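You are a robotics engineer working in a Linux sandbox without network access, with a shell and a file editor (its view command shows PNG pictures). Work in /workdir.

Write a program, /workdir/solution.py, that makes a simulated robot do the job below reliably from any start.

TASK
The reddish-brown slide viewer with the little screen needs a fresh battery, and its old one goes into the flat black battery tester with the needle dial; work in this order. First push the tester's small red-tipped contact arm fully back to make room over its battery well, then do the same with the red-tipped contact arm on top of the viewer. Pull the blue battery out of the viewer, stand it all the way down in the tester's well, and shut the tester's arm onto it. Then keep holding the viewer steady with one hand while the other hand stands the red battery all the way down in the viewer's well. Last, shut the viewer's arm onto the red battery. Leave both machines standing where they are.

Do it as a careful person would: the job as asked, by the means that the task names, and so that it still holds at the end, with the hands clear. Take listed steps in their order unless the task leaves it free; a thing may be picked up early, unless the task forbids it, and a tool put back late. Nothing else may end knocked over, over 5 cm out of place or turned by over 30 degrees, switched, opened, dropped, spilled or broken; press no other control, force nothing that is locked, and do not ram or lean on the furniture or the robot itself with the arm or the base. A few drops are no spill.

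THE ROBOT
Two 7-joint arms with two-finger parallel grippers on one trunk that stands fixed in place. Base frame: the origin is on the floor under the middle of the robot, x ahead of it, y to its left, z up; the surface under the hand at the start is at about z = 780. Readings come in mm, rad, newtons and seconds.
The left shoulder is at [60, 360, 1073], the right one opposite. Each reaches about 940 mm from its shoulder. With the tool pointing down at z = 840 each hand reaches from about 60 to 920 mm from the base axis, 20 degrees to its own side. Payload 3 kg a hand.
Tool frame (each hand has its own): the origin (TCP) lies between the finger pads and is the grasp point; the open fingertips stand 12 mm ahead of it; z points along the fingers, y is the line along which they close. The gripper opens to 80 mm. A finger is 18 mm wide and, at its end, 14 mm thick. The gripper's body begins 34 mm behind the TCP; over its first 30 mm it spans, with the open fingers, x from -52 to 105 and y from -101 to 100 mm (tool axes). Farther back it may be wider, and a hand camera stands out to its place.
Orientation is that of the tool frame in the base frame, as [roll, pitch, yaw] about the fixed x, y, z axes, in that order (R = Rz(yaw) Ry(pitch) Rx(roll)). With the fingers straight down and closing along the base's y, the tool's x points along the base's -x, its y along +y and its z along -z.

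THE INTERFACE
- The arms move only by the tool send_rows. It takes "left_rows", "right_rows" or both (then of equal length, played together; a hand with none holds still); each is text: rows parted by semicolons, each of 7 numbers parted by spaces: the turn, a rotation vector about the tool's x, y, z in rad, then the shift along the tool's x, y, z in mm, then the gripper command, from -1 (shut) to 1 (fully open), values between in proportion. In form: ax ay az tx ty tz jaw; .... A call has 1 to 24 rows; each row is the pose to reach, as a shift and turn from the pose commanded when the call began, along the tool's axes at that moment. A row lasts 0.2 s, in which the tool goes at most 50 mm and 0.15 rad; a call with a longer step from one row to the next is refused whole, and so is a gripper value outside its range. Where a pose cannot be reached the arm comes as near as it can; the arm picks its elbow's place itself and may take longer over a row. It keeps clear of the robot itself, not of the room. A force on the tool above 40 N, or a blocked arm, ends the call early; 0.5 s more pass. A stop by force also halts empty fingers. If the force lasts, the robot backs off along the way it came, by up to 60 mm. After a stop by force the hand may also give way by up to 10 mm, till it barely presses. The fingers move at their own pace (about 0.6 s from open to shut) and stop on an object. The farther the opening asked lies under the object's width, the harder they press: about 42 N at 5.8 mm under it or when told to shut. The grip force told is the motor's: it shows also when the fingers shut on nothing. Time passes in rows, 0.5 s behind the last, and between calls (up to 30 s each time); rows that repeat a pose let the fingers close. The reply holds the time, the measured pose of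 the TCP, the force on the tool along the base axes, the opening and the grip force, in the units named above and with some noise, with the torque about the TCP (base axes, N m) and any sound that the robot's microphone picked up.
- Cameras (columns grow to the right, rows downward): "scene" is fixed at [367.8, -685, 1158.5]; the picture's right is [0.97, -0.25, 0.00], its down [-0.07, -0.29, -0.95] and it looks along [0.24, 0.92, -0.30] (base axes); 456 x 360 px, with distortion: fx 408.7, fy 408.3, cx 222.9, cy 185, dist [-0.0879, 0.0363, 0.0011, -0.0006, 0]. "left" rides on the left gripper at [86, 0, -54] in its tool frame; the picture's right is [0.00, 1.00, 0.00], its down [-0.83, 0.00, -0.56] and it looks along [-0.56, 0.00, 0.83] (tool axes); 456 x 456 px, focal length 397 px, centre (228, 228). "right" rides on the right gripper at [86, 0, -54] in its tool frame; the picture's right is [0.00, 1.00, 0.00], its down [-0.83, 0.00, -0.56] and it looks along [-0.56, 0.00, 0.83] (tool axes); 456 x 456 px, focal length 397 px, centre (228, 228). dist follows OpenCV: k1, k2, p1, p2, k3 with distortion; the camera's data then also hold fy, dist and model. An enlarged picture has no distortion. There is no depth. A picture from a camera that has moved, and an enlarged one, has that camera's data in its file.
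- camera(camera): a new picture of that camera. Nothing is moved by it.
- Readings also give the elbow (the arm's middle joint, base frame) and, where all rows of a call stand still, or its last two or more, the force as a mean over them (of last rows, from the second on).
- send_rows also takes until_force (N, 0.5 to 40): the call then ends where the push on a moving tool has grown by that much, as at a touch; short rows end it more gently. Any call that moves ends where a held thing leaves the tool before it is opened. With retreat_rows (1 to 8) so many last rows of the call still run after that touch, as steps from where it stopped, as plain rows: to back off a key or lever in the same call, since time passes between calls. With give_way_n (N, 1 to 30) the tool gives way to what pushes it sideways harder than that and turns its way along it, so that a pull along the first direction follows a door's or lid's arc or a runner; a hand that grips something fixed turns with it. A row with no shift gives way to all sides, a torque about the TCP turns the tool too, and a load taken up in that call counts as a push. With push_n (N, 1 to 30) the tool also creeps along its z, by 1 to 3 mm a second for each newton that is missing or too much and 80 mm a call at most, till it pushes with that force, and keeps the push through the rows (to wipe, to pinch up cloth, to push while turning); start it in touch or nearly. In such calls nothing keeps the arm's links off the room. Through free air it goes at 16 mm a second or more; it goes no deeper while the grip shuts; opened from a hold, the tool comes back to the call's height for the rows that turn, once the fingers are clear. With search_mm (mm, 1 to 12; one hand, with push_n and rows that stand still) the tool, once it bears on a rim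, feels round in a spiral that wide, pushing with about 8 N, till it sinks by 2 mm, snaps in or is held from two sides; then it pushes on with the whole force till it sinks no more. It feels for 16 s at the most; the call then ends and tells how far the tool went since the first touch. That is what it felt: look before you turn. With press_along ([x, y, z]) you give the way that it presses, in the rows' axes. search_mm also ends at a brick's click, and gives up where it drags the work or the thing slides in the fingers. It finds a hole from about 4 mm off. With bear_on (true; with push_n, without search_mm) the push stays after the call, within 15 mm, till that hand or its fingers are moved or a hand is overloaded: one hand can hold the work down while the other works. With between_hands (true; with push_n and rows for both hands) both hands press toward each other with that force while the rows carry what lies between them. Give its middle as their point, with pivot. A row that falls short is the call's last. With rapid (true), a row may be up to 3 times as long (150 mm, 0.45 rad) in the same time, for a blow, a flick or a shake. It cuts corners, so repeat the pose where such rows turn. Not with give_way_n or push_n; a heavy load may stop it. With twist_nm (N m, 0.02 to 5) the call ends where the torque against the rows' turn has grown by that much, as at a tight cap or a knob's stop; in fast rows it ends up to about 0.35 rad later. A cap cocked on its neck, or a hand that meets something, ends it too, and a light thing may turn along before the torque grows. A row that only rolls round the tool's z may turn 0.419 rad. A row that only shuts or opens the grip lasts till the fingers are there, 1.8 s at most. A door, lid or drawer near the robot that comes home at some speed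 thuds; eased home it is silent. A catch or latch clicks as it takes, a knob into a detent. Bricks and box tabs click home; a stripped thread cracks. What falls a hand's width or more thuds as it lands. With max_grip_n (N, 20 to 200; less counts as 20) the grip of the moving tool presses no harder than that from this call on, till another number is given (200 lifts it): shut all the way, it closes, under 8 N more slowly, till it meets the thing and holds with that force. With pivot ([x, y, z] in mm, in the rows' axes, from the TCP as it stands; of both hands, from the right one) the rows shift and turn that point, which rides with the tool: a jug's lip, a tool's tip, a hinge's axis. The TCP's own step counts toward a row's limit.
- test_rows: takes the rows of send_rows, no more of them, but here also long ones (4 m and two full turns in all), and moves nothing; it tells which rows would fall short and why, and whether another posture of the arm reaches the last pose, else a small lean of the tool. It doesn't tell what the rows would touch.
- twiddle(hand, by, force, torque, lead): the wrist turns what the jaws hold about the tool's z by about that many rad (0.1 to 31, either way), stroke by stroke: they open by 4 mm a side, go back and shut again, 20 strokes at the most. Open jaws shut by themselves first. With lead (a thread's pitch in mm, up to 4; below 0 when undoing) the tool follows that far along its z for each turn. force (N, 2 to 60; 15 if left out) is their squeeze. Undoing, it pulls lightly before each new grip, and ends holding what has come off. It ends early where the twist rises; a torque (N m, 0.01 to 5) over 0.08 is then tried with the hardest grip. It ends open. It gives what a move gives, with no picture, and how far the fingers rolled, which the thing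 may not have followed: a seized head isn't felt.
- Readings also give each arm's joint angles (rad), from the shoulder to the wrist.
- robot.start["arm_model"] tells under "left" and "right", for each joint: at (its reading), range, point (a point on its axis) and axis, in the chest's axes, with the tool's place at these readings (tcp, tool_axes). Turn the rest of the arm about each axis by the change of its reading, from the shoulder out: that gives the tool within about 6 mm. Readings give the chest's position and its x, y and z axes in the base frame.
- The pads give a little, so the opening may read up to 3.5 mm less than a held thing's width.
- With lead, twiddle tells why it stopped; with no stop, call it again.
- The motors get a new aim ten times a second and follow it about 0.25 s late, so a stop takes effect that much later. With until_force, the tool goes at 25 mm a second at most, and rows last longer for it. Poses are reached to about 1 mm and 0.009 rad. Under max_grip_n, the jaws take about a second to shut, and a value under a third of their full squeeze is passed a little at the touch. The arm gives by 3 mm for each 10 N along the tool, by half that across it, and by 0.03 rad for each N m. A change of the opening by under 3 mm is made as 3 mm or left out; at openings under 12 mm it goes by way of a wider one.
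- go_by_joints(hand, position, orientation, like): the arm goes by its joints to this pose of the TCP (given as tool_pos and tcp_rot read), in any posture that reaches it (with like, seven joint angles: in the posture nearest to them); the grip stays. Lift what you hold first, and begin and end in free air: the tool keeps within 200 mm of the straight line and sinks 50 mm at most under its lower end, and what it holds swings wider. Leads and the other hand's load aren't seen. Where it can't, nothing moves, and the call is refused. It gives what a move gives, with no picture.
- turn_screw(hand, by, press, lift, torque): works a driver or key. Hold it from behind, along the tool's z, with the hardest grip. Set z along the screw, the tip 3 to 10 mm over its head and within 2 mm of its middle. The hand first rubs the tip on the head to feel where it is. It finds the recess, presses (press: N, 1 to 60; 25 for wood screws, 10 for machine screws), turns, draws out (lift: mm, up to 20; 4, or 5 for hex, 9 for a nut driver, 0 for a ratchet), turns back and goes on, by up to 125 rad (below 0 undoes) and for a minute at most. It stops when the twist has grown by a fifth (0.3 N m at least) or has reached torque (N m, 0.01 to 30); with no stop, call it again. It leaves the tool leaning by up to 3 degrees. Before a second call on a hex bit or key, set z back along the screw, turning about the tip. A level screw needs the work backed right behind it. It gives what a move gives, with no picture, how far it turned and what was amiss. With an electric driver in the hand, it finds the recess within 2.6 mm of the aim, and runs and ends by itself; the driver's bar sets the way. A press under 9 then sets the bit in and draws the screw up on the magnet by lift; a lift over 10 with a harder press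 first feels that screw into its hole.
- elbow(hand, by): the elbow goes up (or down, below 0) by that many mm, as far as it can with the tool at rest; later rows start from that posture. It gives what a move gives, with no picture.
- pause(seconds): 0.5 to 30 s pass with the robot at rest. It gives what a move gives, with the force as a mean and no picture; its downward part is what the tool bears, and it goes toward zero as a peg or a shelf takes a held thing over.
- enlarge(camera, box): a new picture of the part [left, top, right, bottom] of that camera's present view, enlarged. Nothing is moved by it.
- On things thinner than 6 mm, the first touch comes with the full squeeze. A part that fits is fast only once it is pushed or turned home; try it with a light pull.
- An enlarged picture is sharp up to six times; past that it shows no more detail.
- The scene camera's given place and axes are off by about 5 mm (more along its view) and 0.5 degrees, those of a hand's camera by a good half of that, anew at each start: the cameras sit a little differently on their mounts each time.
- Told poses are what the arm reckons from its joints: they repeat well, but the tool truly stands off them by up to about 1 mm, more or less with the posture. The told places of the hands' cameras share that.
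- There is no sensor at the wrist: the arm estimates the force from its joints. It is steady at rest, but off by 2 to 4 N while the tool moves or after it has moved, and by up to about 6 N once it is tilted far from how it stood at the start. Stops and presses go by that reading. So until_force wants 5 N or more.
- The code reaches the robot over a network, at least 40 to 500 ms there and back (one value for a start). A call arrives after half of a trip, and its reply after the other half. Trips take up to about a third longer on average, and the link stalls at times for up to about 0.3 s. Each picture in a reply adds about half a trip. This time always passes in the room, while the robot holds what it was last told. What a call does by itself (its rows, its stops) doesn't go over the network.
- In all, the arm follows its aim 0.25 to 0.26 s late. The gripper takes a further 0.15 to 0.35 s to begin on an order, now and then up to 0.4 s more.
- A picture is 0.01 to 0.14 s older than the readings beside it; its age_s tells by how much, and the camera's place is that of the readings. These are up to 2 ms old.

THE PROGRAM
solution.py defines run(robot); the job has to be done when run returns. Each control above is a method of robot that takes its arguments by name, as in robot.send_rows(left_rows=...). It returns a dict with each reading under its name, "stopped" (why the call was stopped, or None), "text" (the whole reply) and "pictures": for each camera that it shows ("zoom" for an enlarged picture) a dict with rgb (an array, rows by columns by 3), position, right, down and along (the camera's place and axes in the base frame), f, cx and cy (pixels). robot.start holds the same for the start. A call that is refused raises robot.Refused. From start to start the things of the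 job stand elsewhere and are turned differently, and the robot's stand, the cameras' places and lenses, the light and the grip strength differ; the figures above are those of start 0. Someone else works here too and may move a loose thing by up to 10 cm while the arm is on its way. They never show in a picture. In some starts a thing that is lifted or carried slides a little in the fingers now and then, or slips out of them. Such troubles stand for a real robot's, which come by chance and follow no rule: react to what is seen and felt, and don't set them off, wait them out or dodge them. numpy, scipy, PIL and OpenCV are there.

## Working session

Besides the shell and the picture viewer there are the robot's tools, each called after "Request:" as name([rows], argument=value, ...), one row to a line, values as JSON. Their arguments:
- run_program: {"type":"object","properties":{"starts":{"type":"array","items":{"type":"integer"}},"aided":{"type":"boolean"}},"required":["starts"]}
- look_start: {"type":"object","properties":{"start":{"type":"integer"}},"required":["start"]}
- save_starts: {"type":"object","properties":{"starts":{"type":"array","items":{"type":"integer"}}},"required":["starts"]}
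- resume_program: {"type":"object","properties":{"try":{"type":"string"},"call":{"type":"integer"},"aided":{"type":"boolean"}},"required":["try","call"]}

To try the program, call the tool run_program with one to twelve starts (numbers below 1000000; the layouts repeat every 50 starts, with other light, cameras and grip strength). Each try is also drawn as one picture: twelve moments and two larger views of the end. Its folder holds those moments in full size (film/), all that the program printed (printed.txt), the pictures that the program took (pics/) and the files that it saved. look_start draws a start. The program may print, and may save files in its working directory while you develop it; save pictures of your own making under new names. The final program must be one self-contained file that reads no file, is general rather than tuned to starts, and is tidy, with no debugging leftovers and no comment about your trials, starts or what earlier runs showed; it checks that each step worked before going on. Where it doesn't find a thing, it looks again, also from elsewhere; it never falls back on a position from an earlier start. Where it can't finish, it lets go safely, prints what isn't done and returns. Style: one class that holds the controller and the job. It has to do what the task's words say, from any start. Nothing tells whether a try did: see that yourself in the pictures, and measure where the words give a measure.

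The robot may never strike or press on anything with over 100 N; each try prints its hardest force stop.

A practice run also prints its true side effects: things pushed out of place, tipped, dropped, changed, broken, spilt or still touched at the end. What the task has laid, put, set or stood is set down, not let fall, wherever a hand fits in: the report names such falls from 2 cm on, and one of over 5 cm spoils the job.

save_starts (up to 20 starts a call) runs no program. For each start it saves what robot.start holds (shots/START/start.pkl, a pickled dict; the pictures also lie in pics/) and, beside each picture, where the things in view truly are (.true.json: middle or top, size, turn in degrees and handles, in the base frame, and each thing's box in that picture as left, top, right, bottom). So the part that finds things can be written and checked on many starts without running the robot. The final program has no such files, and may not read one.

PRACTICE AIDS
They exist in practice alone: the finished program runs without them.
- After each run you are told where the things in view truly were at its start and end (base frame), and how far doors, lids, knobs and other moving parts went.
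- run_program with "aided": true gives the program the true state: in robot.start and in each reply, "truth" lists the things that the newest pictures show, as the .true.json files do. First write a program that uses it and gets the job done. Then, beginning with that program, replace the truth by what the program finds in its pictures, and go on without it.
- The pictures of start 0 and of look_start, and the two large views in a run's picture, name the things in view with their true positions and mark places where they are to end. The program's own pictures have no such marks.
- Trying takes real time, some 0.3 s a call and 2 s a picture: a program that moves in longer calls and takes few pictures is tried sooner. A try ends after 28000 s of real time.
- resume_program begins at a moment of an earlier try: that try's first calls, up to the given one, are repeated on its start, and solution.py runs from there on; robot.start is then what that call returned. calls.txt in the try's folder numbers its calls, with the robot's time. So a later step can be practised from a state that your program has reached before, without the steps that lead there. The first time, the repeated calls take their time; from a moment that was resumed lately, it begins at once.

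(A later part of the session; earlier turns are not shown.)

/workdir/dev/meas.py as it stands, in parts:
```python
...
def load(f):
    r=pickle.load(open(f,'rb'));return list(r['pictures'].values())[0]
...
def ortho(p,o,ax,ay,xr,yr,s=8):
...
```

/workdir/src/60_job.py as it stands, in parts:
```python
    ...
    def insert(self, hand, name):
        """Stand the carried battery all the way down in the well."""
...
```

```bash
cd /workdir && for s in 0 3 4 5 6 7 8 9 22 39 61 62; do echo "== $s"; grep -E "MOVED|STOP|down|search|grasped|lift |end \[" runs/011_start$s/log.txt | sed -E 's/stopped in row [0-9]+ \([a-z]+ hand\): the force on the tool changed by as much as was asked; the commanded pose now lies on the row.s line, as far along as the tool got/TOUCH/' | cut -c1-140; done
```

```text
== 0
 65.6  99 end [ 0.3 -1.3  0.8] None [-3.8, -3.7, -0.6]
 94.5 155 end [-0.6 -1.7 -0. ] None [-2.7, 0.5, -2.9]
122.8 214 grasped 24.8 41.3 [0.2, -3.3, -0.2]
125.5 221 lift [-0.1, -1.1, -2.0] None 24.8
139.4 251 down [ 0.6 -1.1  0.4] TOUCH [-0.2, 0.7, -0.4]
170.9 311 end [ 0.2  0.5 -2.5] None [-0.2, 0.1, 9.5]
188.9 340 grasped 0.0 32.9 [0.4, -0.5, 1.4]
192.4 345 lift [0.8, 2.1, -0.7] None 0.0
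== 3
 49.4  74 end [ 0.2 -1.   0.2] None [-2.4, -1.0, 1.6]
 76.4 134 end [-0.1 -1.7  0.9] None [-4.3, 1.6, 2.4]
101.3 182 grasped 24.6 42.6 [-0.3, 0.6, 0.9]
103.5 188 lift [1.0, 0.7, 0.1] None 24.6
118.3 216 down [0.4 0.  0.4] TOUCH [0.2, -0.1, 0.3]
145.8 267 end [ 0.3  0.3 -2.6] None [-1.7, -4.6, 9.9]
157.6 287 grasped 24.6 42.2 [0.5, 1.0, 0.1]
159.8 292 lift [2.8, 0.8, -1.7] None 24.6
179.7 339 down [-0.9 -0.5  0.1] TOUCH [0.6, 0.3, -1.9]
205.3 391 end [ 0.4  0.5 -2.7] None [-0.1, -3.2, 10.1]
== 4
 48.0  72 end [-0.5 -1.   0.4] None [-2.8, -1.8, 2.2]
 70.2 125 end [-0.1 -0.5  0.3] None [1.9, -4.2, -1.1]
 91.0 168 grasped 24.6 44.3 [0.0, -0.5, -0.3]
 92.8 173 lift [-0.1, -0.1, 0.0] None 24.6
104.5 198 down [ 0.8 -0.3  0.7] TOUCH [0.6, 0.6, 2.1]
128.9 246 end [ 0.1  0.2 -2.3] None [-0.2, -2.1, 11.3]
147.2 274 grasped 24.6 42.3 [0.0, -1.0, 1.9]
149.1 278 lift [1.0, -1.9, 1.9] None 24.6
166.9 324 down [0.  0.4 0.3] TOUCH [0.2, -1.6, 2.4]
190.0 369 end [ 0.2  0.6 -2.4] None [-7.0, 2.7, 10.4]
== 5
 49.8  74 end [-0.2 -1.2  0.4] None [-1.4, -1.2, 0.4]
 74.2 129 end [ 0.  -1.4  0.4] None [2.0, 1.9, 1.4]
 92.2 171 grasped 24.5 38.9 [-0.2, 0.2, 1.0]
 94.4 177 lift [-0.3, 1.0, 0.0] None 24.5
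106.6 203 MOVED tester (587.0, 140.0) (606.0, 138.0)
108.8 208 down [ 0.8  1.  20.1] TOUCH [-0.7, -1.0, 2.0]
126.1 255 search [ 3.8  5.6 18.9] None 0.288, 1.538, 0.857, 1.41, -2.354]
128.9 260 MOVED tester (606.0, 138.0) (608.0, 146.0)
152.1 305 end [ 0.1  0.3 -2. ] None [-4.0, -4.1, 9.1]
170.0 334 grasped 24.5 39.4 [0.2, -0.4, 2.0]
172.2 338 lift [1.3, -0.5, -0.3] None 24.5
188.1 378 down [ 0.1 -0.2 -0.1] None [-0.6, 0.1, 4.5]
218.2 440 end [-0.2  1.1 -1.8] None [-0.7, -1.3, 7.9]
== 6
 45.7  69 end [ 1.  -0.8  0.3] None [-4.7, -1.9, 0.7]
 67.1 113 end [-0.6 -1.5  0.5] None [-4.8, 1.9, 3.5]
 89.9 157 grasped 24.7 40.6 [0.9, 1.3, -0.9]
 91.8 163 lift [0.8, 1.6, -1.4] None 24.7
106.9 194 down [0.3 0.5 0. ] TOUCH [1.0, 1.2, 0.0]
132.4 244 end [ 0.3  0.3 -2.7] None [-0.7, -2.4, 8.8]
145.2 266 grasped 24.7 41.2 [0.2, -0.1, 0.8]
147.0 269 lift [0.6, 0.4, -1.6] None 24.7
165.2 312 MOVED viewer (534.0, -336.0) (535.0, -339.0)
169.9 326 down [-0.7 -0.7  0. ] TOUCH [1.5, -1.2, -0.5]
173.4 335 MOVED viewer (535.0, -340.0) (535.0, -343.0)
196.6 378 end [ 0.3  0.6 -3.2] None [-2.5, 0.0, 12.6]
== 7
 56.7  85 end [-0.1 -0.7  1. ] None [-2.6, -0.1, 4.1]
 58.2  90 MOVED tester (686.0, 240.0) (690.0, 239.0)
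 84.7 140 end [-0.1 -1.6  0.5] None [-4.0, 3.1, 4.4]
106.0 186 grasped 24.5 42.0 [-0.7, -2.1, 2.7]
108.2 192 lift [0.8, -1.8, -1.3] None 24.4
121.4 217 down [-0.1 -1.1 25.4] TOUCH [0.6, 0.1, 4.2]
140.3 262 search [2.3 4.8 0.2] None 9, 0.728, -0.29, 0.744, -2.484]
144.3 269 MOVED tester (689.0, 239.0) (691.0, 242.0)
174.5 327 end [-0.2  0.5 -2.5] None [1.9, -1.5, 9.9]
185.8 346 grasped 24.6 42.2 [0.6, 0.6, 1.6]
188.0 350 lift [0.3, -0.5, 0.7] None 24.6
213.9 411 down [ 0.2  0.3 -0.3] TOUCH [0.5, -0.9, 3.0]
240.3 466 end [ 0.3  1.  -2.8] None [1.0, -2.4, 12.8]
== 8
 51.9  78 end [ 0.1 -0.6  0.3] None [-0.1, 0.9, 0.2]
 74.7 125 end [ 0.9 -1.6  0.6] None [-1.1, 2.2, -1.8]
 94.1 168 grasped 24.5 32.0 [0.7, 0.2, -1.4]
 96.2 173 lift [0.2, -0.2, -1.7] None 24.5
108.7 197 down [0.5 0.5 0.2] TOUCH [0.1, 0.9, 0.1]
136.2 248 end [-0.1  1.2 -1.4] None [1.7, -1.9, 9.1]
158.1 283 grasped 24.5 31.9 [1.3, -0.2, 0.9]
160.2 287 lift [-0.6, -0.1, -1.4] None 24.5
182.1 337 down [ 0.5  0.2 27.7] TOUCH [-0.4, 1.9, -1.5]
192.9 369 STOP stopped in row 2 (right hand): it sank and bears again, or is held from two sides; the commanded pos [668.9 -15.4 884.3]
192.9 369 search [-0.8  3.5 13.8] stopped in row 2 (right hand): it sank and bears again, or is held from two sides; the commanded pose is n
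195.4 376 MOVED viewer (670.0, -20.0) (670.0, -24.0)
218.0 419 end [-0.4  0.7 -1.8] None [1.4, -3.2, 10.6]
== 9
 48.8  73 end [ 0.4 -0.7  0.3] None [-2.2, -1.9, -2.8]
 76.5 132 end [ 0.6 -3.2  0.4] None [2.5, 0.0, -1.3]
 96.8 173 grasped 24.8 24.1 [-1.9, 0.9, -1.3]
 99.2 180 lift [-2.4, 1.1, -3.7] None 24.8
115.6 212 down [ 0.3  0.1 -0.1] TOUCH [-1.6, 0.3, -2.3]
140.6 262 end [ 0.   1.  -2.4] None [-2.2, -7.6, 12.8]
158.2 291 grasped 24.8 24.1 [-2.5, 0.1, -2.0]
160.4 295 lift [-1.7, -0.6, -2.0] None 24.8
180.9 342 down [-0.4 -0.2  0.7] TOUCH [-1.8, -0.6, -2.7]
205.6 391 end [ 0.1  0.2 -1.8] None [-4.8, 3.6, 8.8]
== 22
 47.0  73 end [-0.4 -1.8  0.2] None [-2.7, 1.8, -1.8]
 73.7 135 end [ 1.  -2.5  0.4] None [4.3, -0.8, 1.1]
 99.0 186 grasped 24.7 24.1 [0.7, -0.1, -1.3]
100.9 192 lift [-0.5, 0.1, -2.5] None 24.7
122.5 234 down [0.4 0.5 0.7] TOUCH [0.3, -0.9, -2.6]
148.2 284 end [-0.2  0.5 -2.3] None [3.8, 1.2, 8.3]
164.6 309 grasped 24.7 24.1 [-0.9, -0.7, 1.5]
166.5 313 lift [-1.8, 0.2, -4.0] None 24.7
195.0 379 down [-0.6 -0.1  0.6] TOUCH [0.9, -0.7, -2.3]
229.7 442 end [-0.4  0.6 -2.3] None [-3.3, -1.5, 10.2]
== 39
 50.6  77 end [-0.  -1.6  0.4] None [-1.8, -0.7, -1.8]
 80.5 133 end [-0.6 -1.6  0.9] None [7.0, -2.0, 0.0]
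107.9 185 grasped 24.8 19.9 [4.0, 0.2, 0.4]
110.1 191 lift [1.4, -0.2, -0.2] None 24.8
132.0 234 down [0.1 0.2 0.8] TOUCH [1.6, 0.0, 0.3]
159.4 287 end [-0.   0.  -2.4] None [0.5, -2.8, 10.8]
174.2 321 grasped 24.8 20.1 [1.6, -1.0, 2.1]
176.4 327 lift [2.1, 1.8, -0.4] None 24.8
202.7 406 down [-0.2  0.3 -0.6] TOUCH [2.7, 1.3, 0.6]
234.7 490 end [ 0.3  0.  -2.4] None [-6.0, 3.6, 7.0]
== 61
 45.7  71 end [ 0.2 -0.9  0.5] None [-4.1, -2.6, -1.9]
 46.9  74 MOVED red [544. 107. 780.] [523.  18. 780.]
 71.0 130 end [ 0.1 -2.  -0.3] None [-0.3, 4.2, 0.2]
 94.5 178 grasped 24.6 39.1 [-0.1, 0.1, -0.1]
 96.4 183 lift [-1.5, 0.6, -1.1] None 24.6
109.8 213 down [0.7 0.7 0.3] TOUCH [-0.5, -0.1, 1.2]
134.5 262 end [-0.5  0.9 -2.2] None [-3.0, -1.1, 8.4]
143.4 279 grasped 24.6 38.7 [-1.2, 0.4, -0.3]
145.3 283 lift [0.0, 0.9, -2.4] None 24.6
163.4 328 down [-0.1  0.2 -0.5] TOUCH [-0.1, 0.6, 0.7]
194.9 384 end [ 0.1  0.7 -2.7] None [-2.5, 1.7, 9.4]
== 62
 50.1  76 end [ 0.1 -1.2  0.2] None [-2.9, -0.8, -2.3]
 79.7 136 end [-0.3 -1.4  0.4] None [2.4, -4.1, -3.6]
 95.1 172 grasped 24.8 23.6 [-0.4, 0.9, -0.8]
 97.3 180 lift [0.7, -0.2, -2.1] None 24.8
116.5 216 down [0.5 0.9 0.7] None [-2.2, 2.2, 5.6]
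146.1 274 end [-0.1 -0.1 -2.2] None [-1.3, 0.6, 10.0]
161.7 297 grasped 24.8 23.9 [-1.1, 0.1, -1.5]
163.9 302 lift [-1.2, 1.1, -2.1] None 24.8
188.3 359 down [ 0.2  0.3 -0.4] None [-1.9, -2.2, 5.3]
217.9 425 end [-0.   1.  -2.8] None [-3.8, 0.2, 11.3]
```

View /workdir/runs/011_start5/film.png

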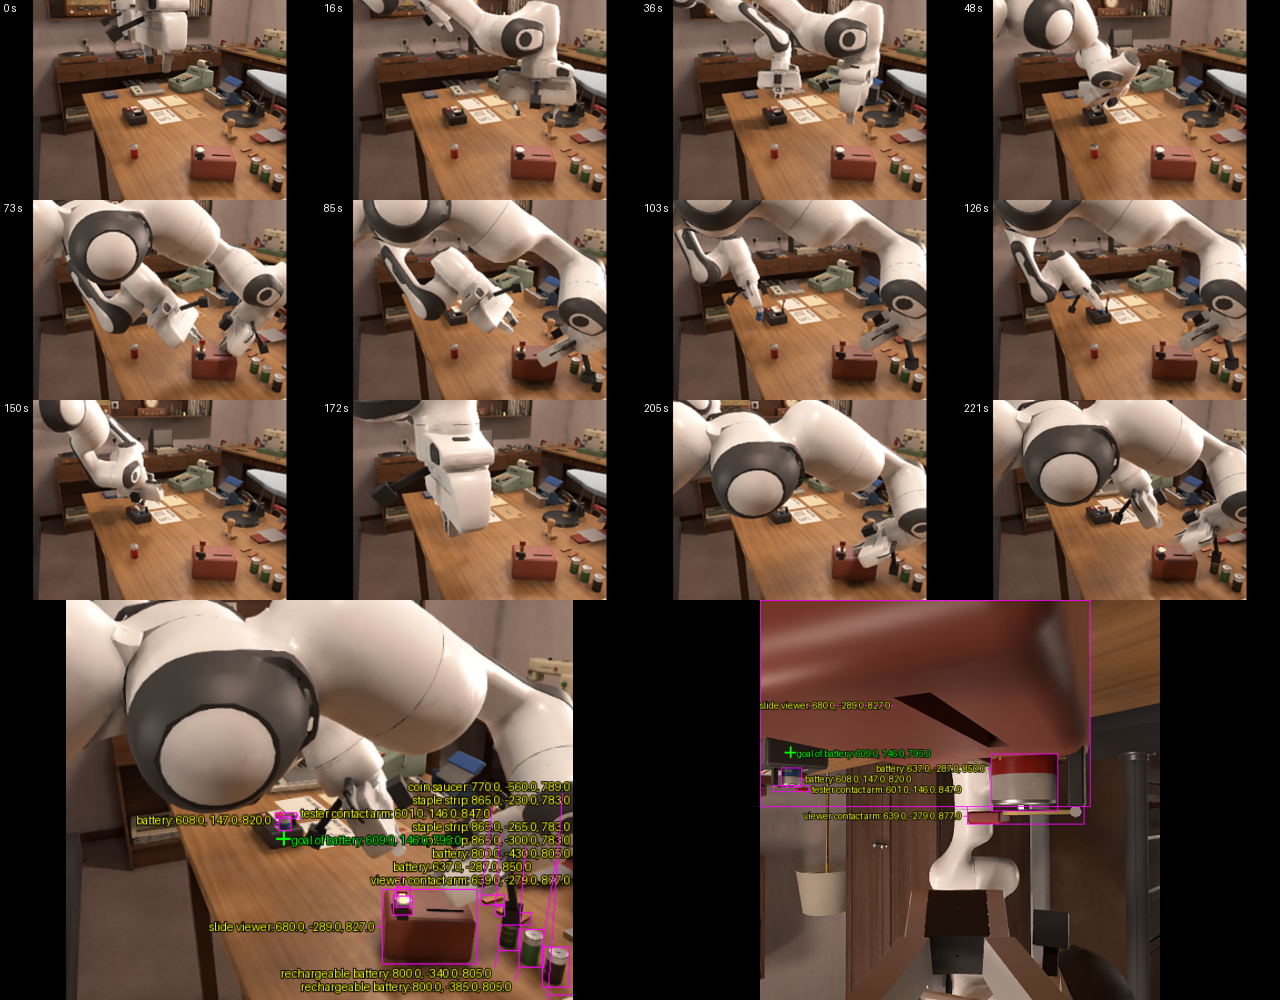

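```bash
cd /workdir && ls runs/011_start5/ && cat > dev/showpk.py <<'E'
import sys,pickle,numpy as np,cv2
out,cols,*fs=sys.argv[1:];cols=int(cols)
ims=[]
for f in fs:
    d=pickle.load(open(f,'rb'));im=d['pic']['rgb'].copy()
    cv2.putText(im,f.replace('runs/','').replace('.pkl',''),(3,14),0,.45,(255,255,0));ims.append(im)
    print(f,[(t.get('centre'),t.get('tilt')) for t in d['truth'] if t['name']=='battery' and t['centre'][0]<790],[(t['top'],t['yaw']) for t in d['truth'] if t['name'].endswith(' well')],d['state'][d['hand']+'_tool_pos'],d['state'][d['hand']+'_gripper_width'],d['state']['time_s'])
while len(ims)%cols: ims.append(ims[0]*0)
cv2.imwrite(out,np.vstack([np.hstack(ims[i:i+cols]) for i in range(0,len(ims),cols)])[...,::-1])
E
python3 dev/showpk.py pics/a.png 4 runs/011_start5/{18,19,20,21}*.pkl runs/011_start0/{24,25,26,27}*.pkl runs/011_start7/{18,19,20,21}*.pkl
```

```text
01_right_all_survey.pkl
02_left_all_survey.pkl
03_right_viewer_calib.pkl
04_right_viewer_calib.pkl
05_right_viewer_calib.pkl
06_left_tester_calib.pkl
07_left_tester_calib.pkl
08_left_tester_calib.pkl
09_left_tester_holder.pkl
10_right_tester_before.pkl
11_right_tester_after.pkl
12_right_viewer_holder.pkl
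13_left_viewer_before.pkl
14_left_viewer_after.pkl
15_right_viewer_holder.pkl
16_left_viewer_before.pkl
17_left_None_grasped.pkl
18_left_None_lifted.pkl
19_left_tester_before.pkl
20_left_tester_rim.pkl
21_left_tester_placed.pkl
22_left_tester_holder.pkl
23_right_tester_before.pkl
24_right_tester_after.pkl
25_left_red_before.pkl
26_left_None_grasped.pkl
27_left_None_lifted.pkl
28_right_viewer_holder.pkl
29_left_viewer_before.pkl
30_left_viewer_rim.pkl
31_left_viewer_placed.pkl
32_right_viewer_holder.pkl
33_left_viewer_before.pkl
34_left_viewer_after.pkl
calls.txt
film
film.png
log.txt
pics
printed.txt
solution.py
runs/011_start5/18_left_None_lifted.pkl [([636.0, -286.0, 935.0], 0), ([487.0, -114.0, 805.0], 0)] [([587.0, 140.0, 795.0], -89.0), ([636.0, -286.0, 825.0], 153.0)] [636.9, -281.0, 956.1] 24.5 94.4
runs/011_start5/19_left_tester_before.pkl [([591.0, 140.0, 898.0], 6), ([487.0, -114.0, 805.0], 0)] [([587.0, 140.0, 795.0], -89.0), ([636.0, -286.0, 825.0], 153.0)] [582.5, 139.0, 925.4] 24.2 104.3
runs/011_start5/20_left_tester_rim.pkl [([597.0, 141.0, 846.0], 25), ([487.0, -114.0, 805.0], 0)] [([606.0, 138.0, 795.0], -81.0), ([636.0, -286.0, 825.0], 153.0)] [582.3, 140.4, 871.0] 24.1 106.6
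runs/011_start5/21_left_tester_placed.pkl [([608.0, 147.0, 820.0], 0), ([487.0, -114.0, 805.0], 0)] [([608.0, 146.0, 795.0], -87.0), ([636.0, -286.0, 825.0], 153.0)] [582.5, 140.1, 921.8] 38.2 128.9
runs/011_start0/24_right_tester_after.pkl [([638.0, 89.0, 820.0], 0), ([545.0, -213.0, 805.0], 0)] [([637.0, 90.0, 795.0], -89.0), ([638.0, -78.0, 825.0], -111.0)] [633.0, 80.2, 931.3] 0.0 172.7
runs/011_start0/25_right_red_before.pkl [([638.0, 89.0, 820.0], 0), ([545.0, -213.0, 805.0], 0)] [([637.0, 90.0, 795.0], -89.0), ([638.0, -78.0, 825.0], -111.0)] [545.0, -210.4, 910.0] 60.4 184.6
runs/011_start0/26_right_None_grasped.pkl [([638.0, 89.0, 820.0], 0), ([498.0, -243.0, 805.0], 0)] [([637.0, 90.0, 795.0], -89.0), ([638.0, -78.0, 825.0], -111.0)] [545.0, -210.2, 825.6] 0.0 188.9
runs/011_start0/27_right_lost_lifted.pkl [([638.0, 89.0, 820.0], 0), ([498.0, -243.0, 805.0], 0)] [([637.0, 90.0, 795.0], -89.0), ([638.0, -78.0, 825.0], -111.0)] [549.7, -189.7, 1187.1] 0.0 199.7
runs/011_start7/18_right_None_lifted.pkl [([691.0, -147.0, 935.0], 0), ([722.0, 143.0, 805.0], 0)] [([689.0, 239.0, 795.0], -88.0), ([691.0, -147.0, 825.0], -129.0)] [688.6, -144.3, 955.7] 24.4 108.2
runs/011_start7/19_right_tester_before.pkl [([690.0, 237.0, 904.0], 0), ([722.0, 143.0, 805.0], 0)] [([689.0, 239.0, 795.0], -88.0), ([691.0, -147.0, 825.0], -129.0)] [685.1, 237.5, 925.0] 24.4 117.6
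runs/011_start7/20_right_tester_rim.pkl [([690.0, 237.0, 849.0], 0), ([722.0, 143.0, 805.0], 0)] [([689.0, 239.0, 795.0], -88.0), ([691.0, -147.0, 825.0], -129.0)] [685.5, 237.0, 870.2] 24.4 119.3
runs/011_start7/21_right_tester_placed.pkl [([692.0, 243.0, 820.0], 0), ([722.0, 143.0, 805.0], 0)] [([691.0, 242.0, 795.0], -94.0), ([691.0, -147.0, 825.0], -129.0)] [686.5, 235.9, 920.4] 38.5 144.3
```

View /workdir/pics/a.png

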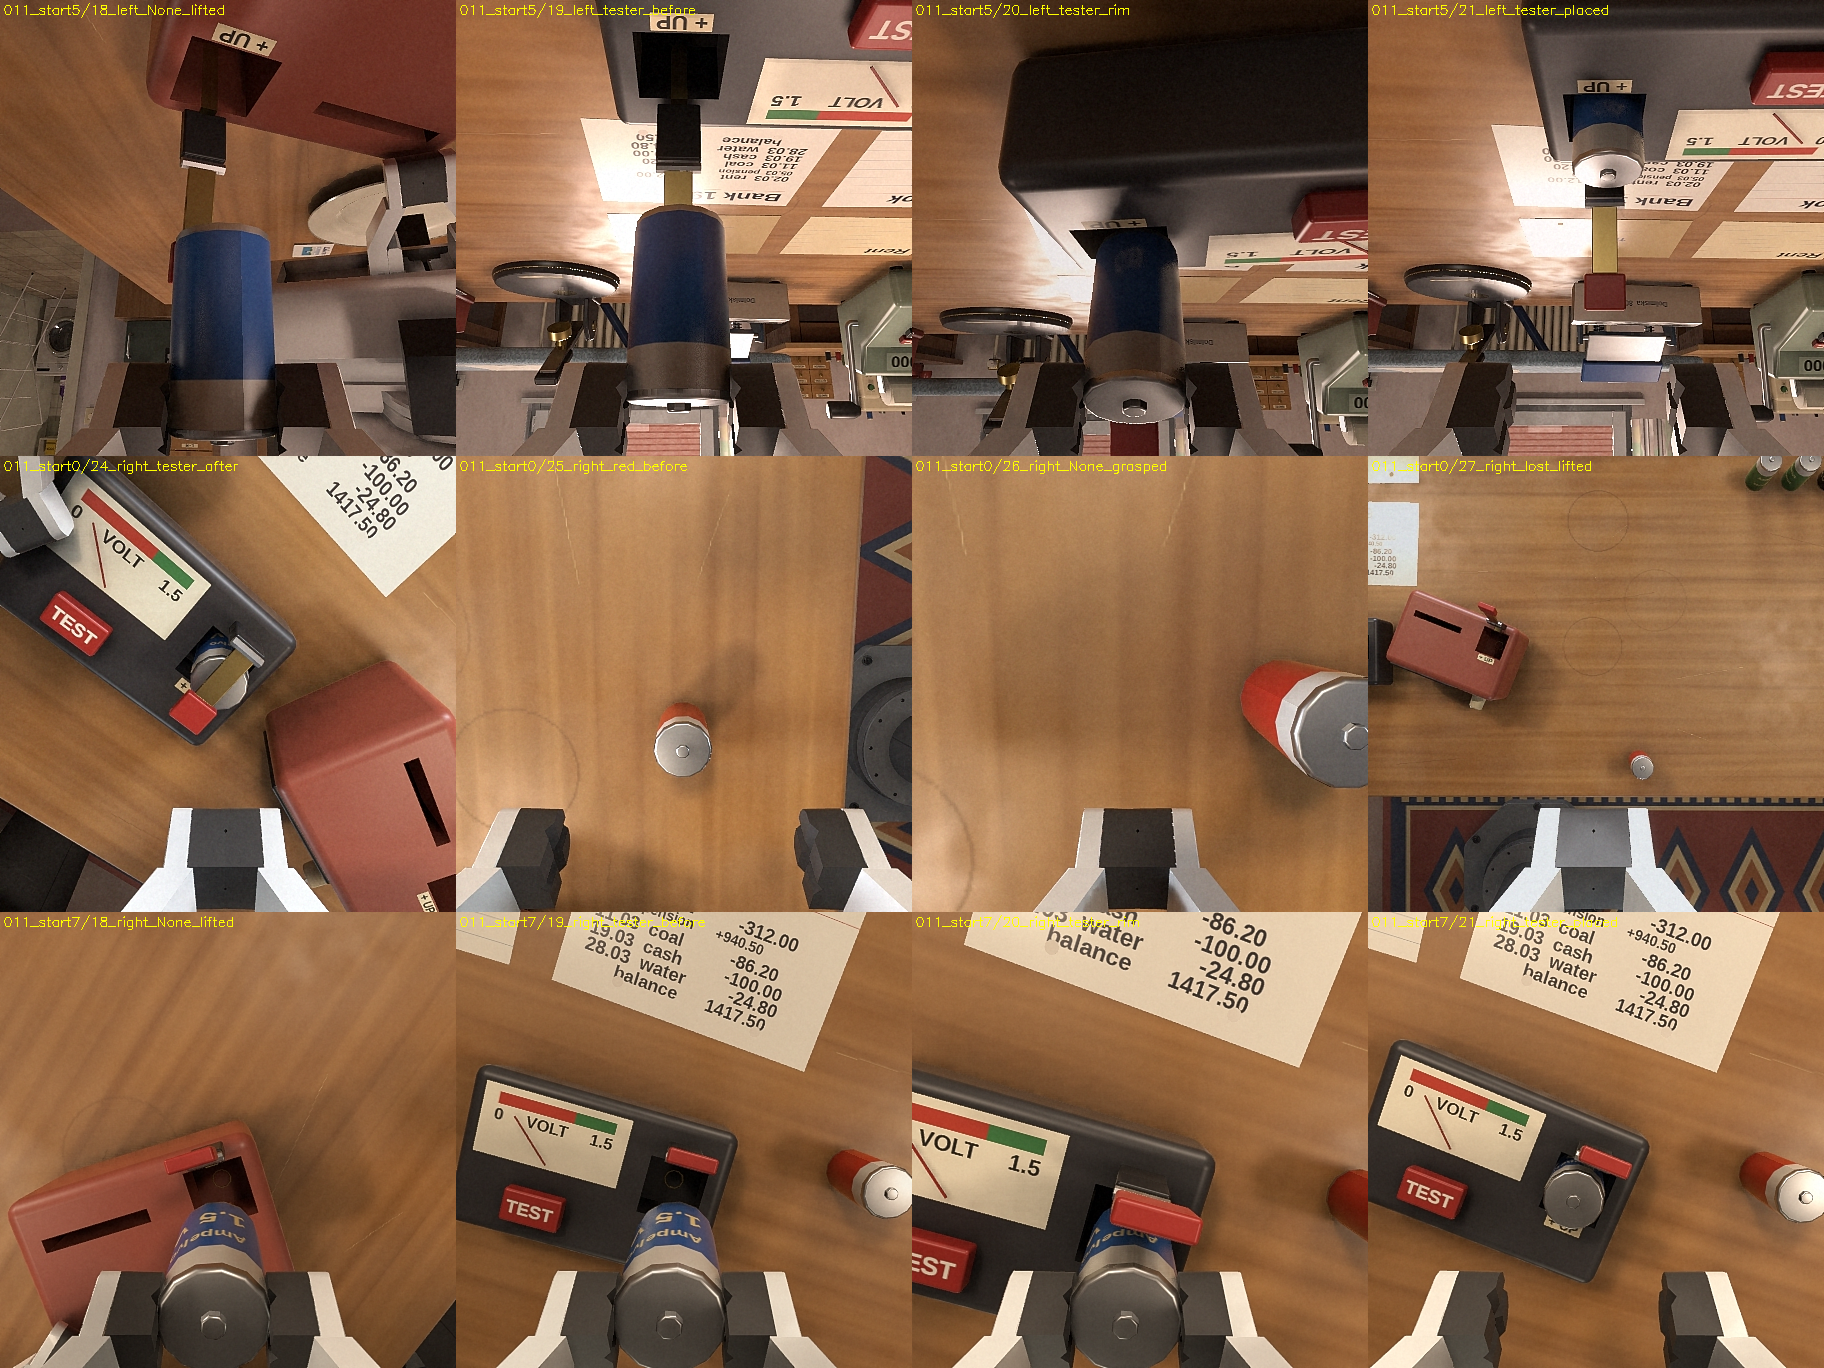

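```bash
cd /workdir && python3 dev/showpk.py pics/a.png 4 runs/011_start8/{25,26,27,29,30,31}*.pkl runs/011_start9/{17,18}*.pkl >/dev/null; python3 - <<'E'
import pickle,cv2,numpy as np,glob
fs=['runs/011_start0/26*','runs/011_start5/18*','runs/011_start7/18*','runs/011_start5/27*','runs/011_start8/29*','runs/011_start8/30*']
box=[(300,190,456,346),(120,216,360,456),(110,256,310,456),(100,216,340,456),(100,216,340,456),(100,216,340,456)]
ims=[]
for f,b in zip(fs,box):
    d=pickle.load(open(glob.glob(f)[0],'rb'));ims.append(cv2.resize(d['pic']['rgb'][b[1]:b[3],b[0]:b[2]],(600,600),interpolation=cv2.INTER_CUBIC))
    print(f,[(t.get('centre'),t.get('tilt')) for t in d['truth'] if t['name']=='battery' and t['centre'][0]<790],[(t['top'],t['yaw']) for t in d['truth'] if t['name'].endswith(' well')],d['state'][d['hand']+'_tool_pos'])
cv2.imwrite('pics/b.png',np.vstack([np.hstack(ims[:3]),np.hstack(ims[3:])])[...,::-1])
print([t for t in d['truth'] if 'battery' in t['name'] or 'arm' in t['name']][:5]);print({k:v for k,v in d['pic'].items() if k!='rgb'})
E
```

```text
runs/011_start0/26* [([638.0, 89.0, 820.0], 0), ([498.0, -243.0, 805.0], 0)] [([637.0, 90.0, 795.0], -89.0), ([638.0, -78.0, 825.0], -111.0)] [545.0, -210.2, 825.6]
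runs/011_start5/18* [([636.0, -286.0, 935.0], 0), ([487.0, -114.0, 805.0], 0)] [([587.0, 140.0, 795.0], -89.0), ([636.0, -286.0, 825.0], 153.0)] [636.9, -281.0, 956.1]
runs/011_start7/18* [([691.0, -147.0, 935.0], 0), ([722.0, 143.0, 805.0], 0)] [([689.0, 239.0, 795.0], -88.0), ([691.0, -147.0, 825.0], -129.0)] [688.6, -144.3, 955.7]
runs/011_start5/27* [([608.0, 147.0, 820.0], 0), ([487.0, -114.0, 890.0], 0)] [([609.0, 146.0, 795.0], -87.0), ([636.0, -286.0, 825.0], 153.0)] [490.9, -111.6, 910.8]
runs/011_start8/29* [([587.0, 191.0, 820.0], 0), ([669.0, -21.0, 935.0], 6)] [([586.0, 190.0, 795.0], -90.0), ([670.0, -20.0, 825.0], -153.0)] [669.1, -18.4, 953.8]
runs/011_start8/30* [([587.0, 191.0, 820.0], 0), ([670.0, -21.0, 886.0], 6)] [([586.0, 190.0, 795.0], -90.0), ([670.0, -20.0, 825.0], -153.0)] [669.6, -18.8, 905.8]
[{'name': 'tester contact arm', 'centre': [578.0, 190.0, 847.0], 'handles': [[569.0, 190.0, 848.0]], 'moves': 'turns', 'axis': [0.0, 1.0, 0.0], 'pivot': [606.0, 190.0, 845.0], 'now': 1.5, 'shut_open': [0.0, 100.0]}, {'name': 'viewer contact arm', 'centre': [682.0, -44.0, 903.0], 'handles': [[683.0, -46.0, 911.0]], 'moves': 'turns', 'axis': [0.89, 0.45, 0.0], 'pivot': [679.0, -39.0, 875.0], 'now': 100.0, 'shut_open': [0.0, 100.0]}, {'name': 'battery', 'centre': [587.0, 191.0, 820.0], 'size': [26.0, 26.0, 50.0], 'yaw': 81.0, 'tilt': 0, 'foot_top_z': [795.0, 845.0]}, {'name': 'battery', 'centre': [670.0, -21.0, 886.0], 'size': [26.0, 26.0, 50.0], 'yaw': -42.0, 'tilt': 6, 'foot_top_z': [859.0, 913.0]}, {'name': 'viewer battery well', 'top': [670.0, -20.0, 825.0], 'size': [29.0, 29.0], 'yaw': -153.0}]
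{'position': array([691.3, -92.3, 973.3]), 'right': array([-0.9583, -0.2858, -0.0026]), 'down': array([-0.2586,  0.8631,  0.4337]), 'along': array([-0.1217,  0.4163, -0.901 ]), 'f': 396.9, 'cx': 228.0, 'cy': 228.0, 'age_s': 0.034}
```

View /workdir/pics/b.png

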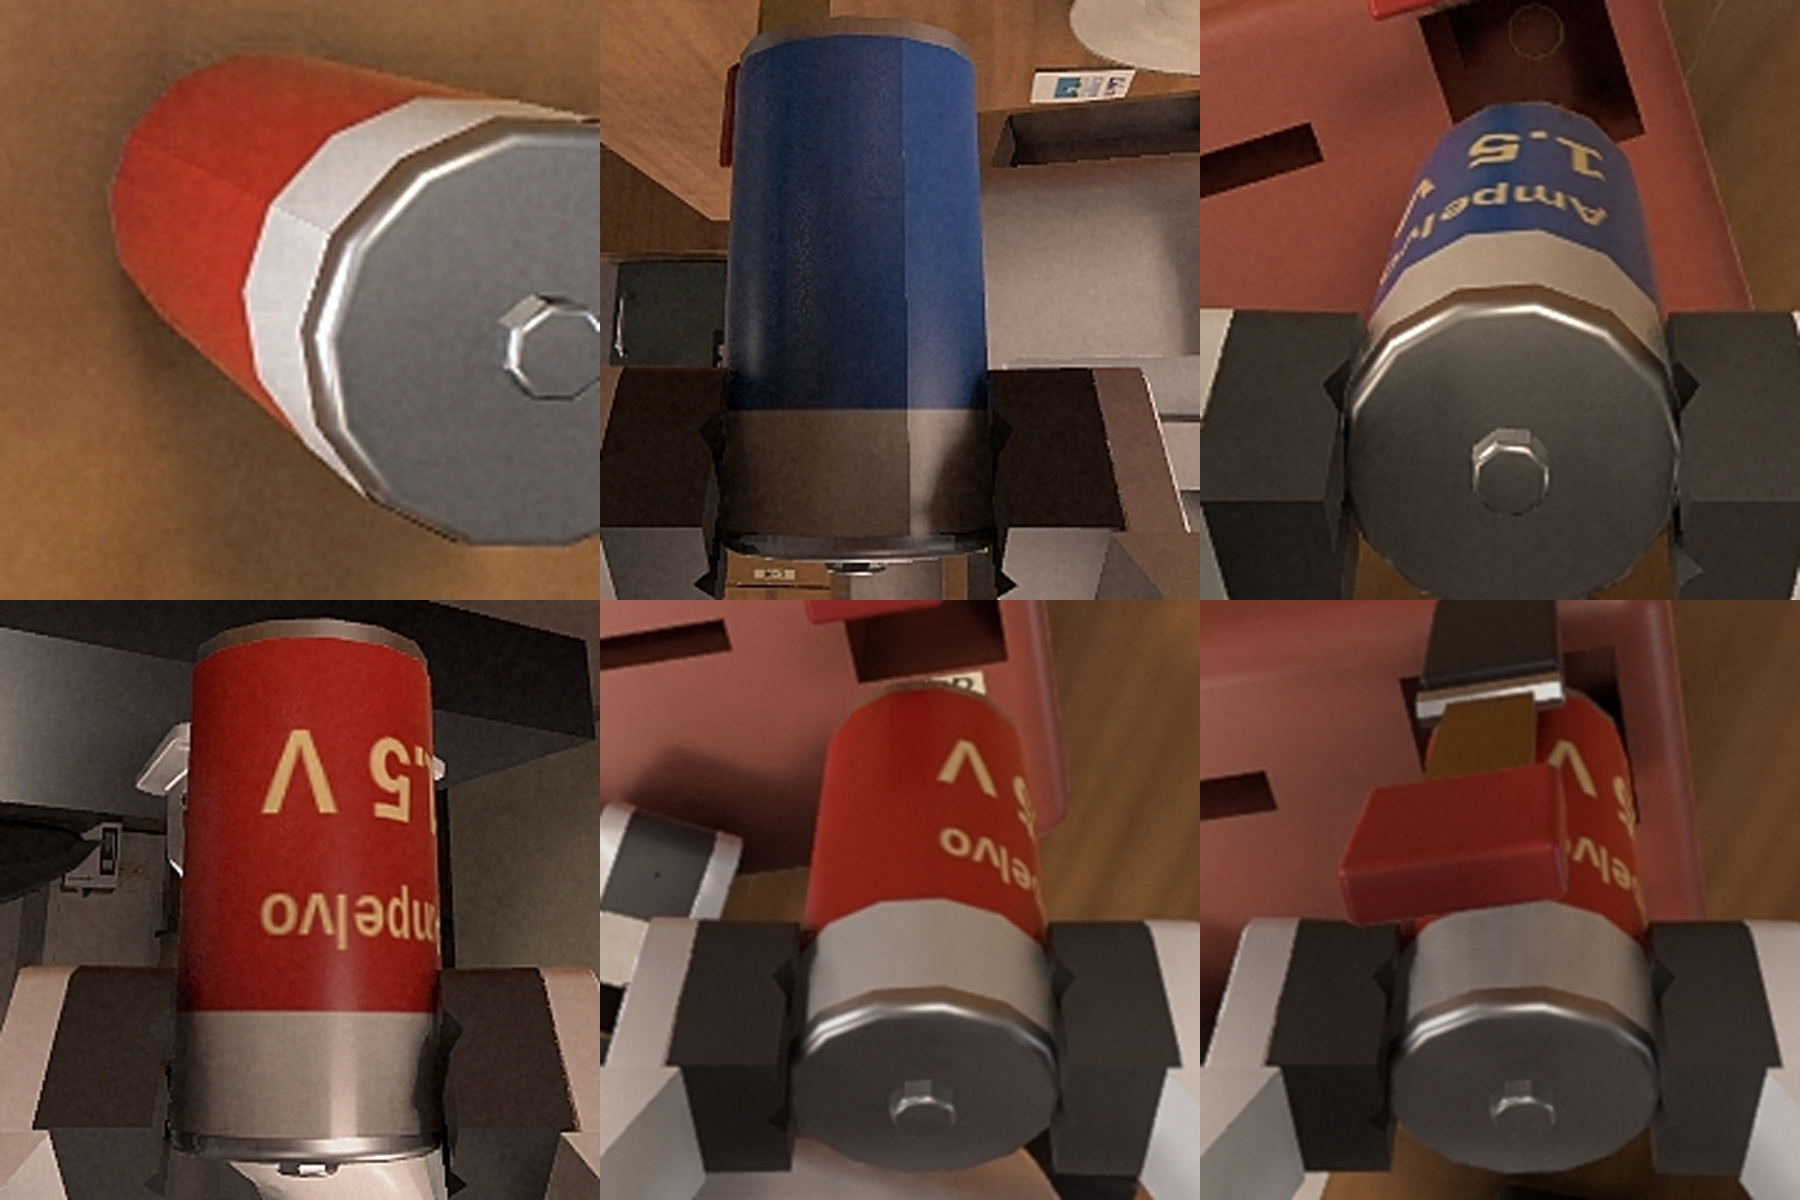

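```bash
cd /workdir && python3 - <<'E'
import pickle,cv2,numpy as np,glob,sys
sys.path.insert(0,'dev');from meas import *
ims=[]
for f,name,top in (('runs/011_start9/15*','viewer',855),('runs/011_start9/04*','viewer',855),('runs/011_start9/07*','tester',820),('runs/011_start3/06*','tester',820)):
    d=pickle.load(open(glob.glob(f)[0],'rb'));w=[t for t in d['truth'] if t['name'].endswith('well') and name in t['name']][0]
    a=np.radians(w['yaw']);X=np.array([np.cos(a),np.sin(a),0]);Y=np.array([-np.sin(a),np.cos(a),0])
    ims.append(ortho(d['pic'],[*w['top'][:2],top],X,-Y,(-112,32),(-42,66),5))
wr('pics/a.png',np.vstack([np.hstack(ims[:2]),np.hstack(ims[2:])]))
E
```

```text
(no output)
```

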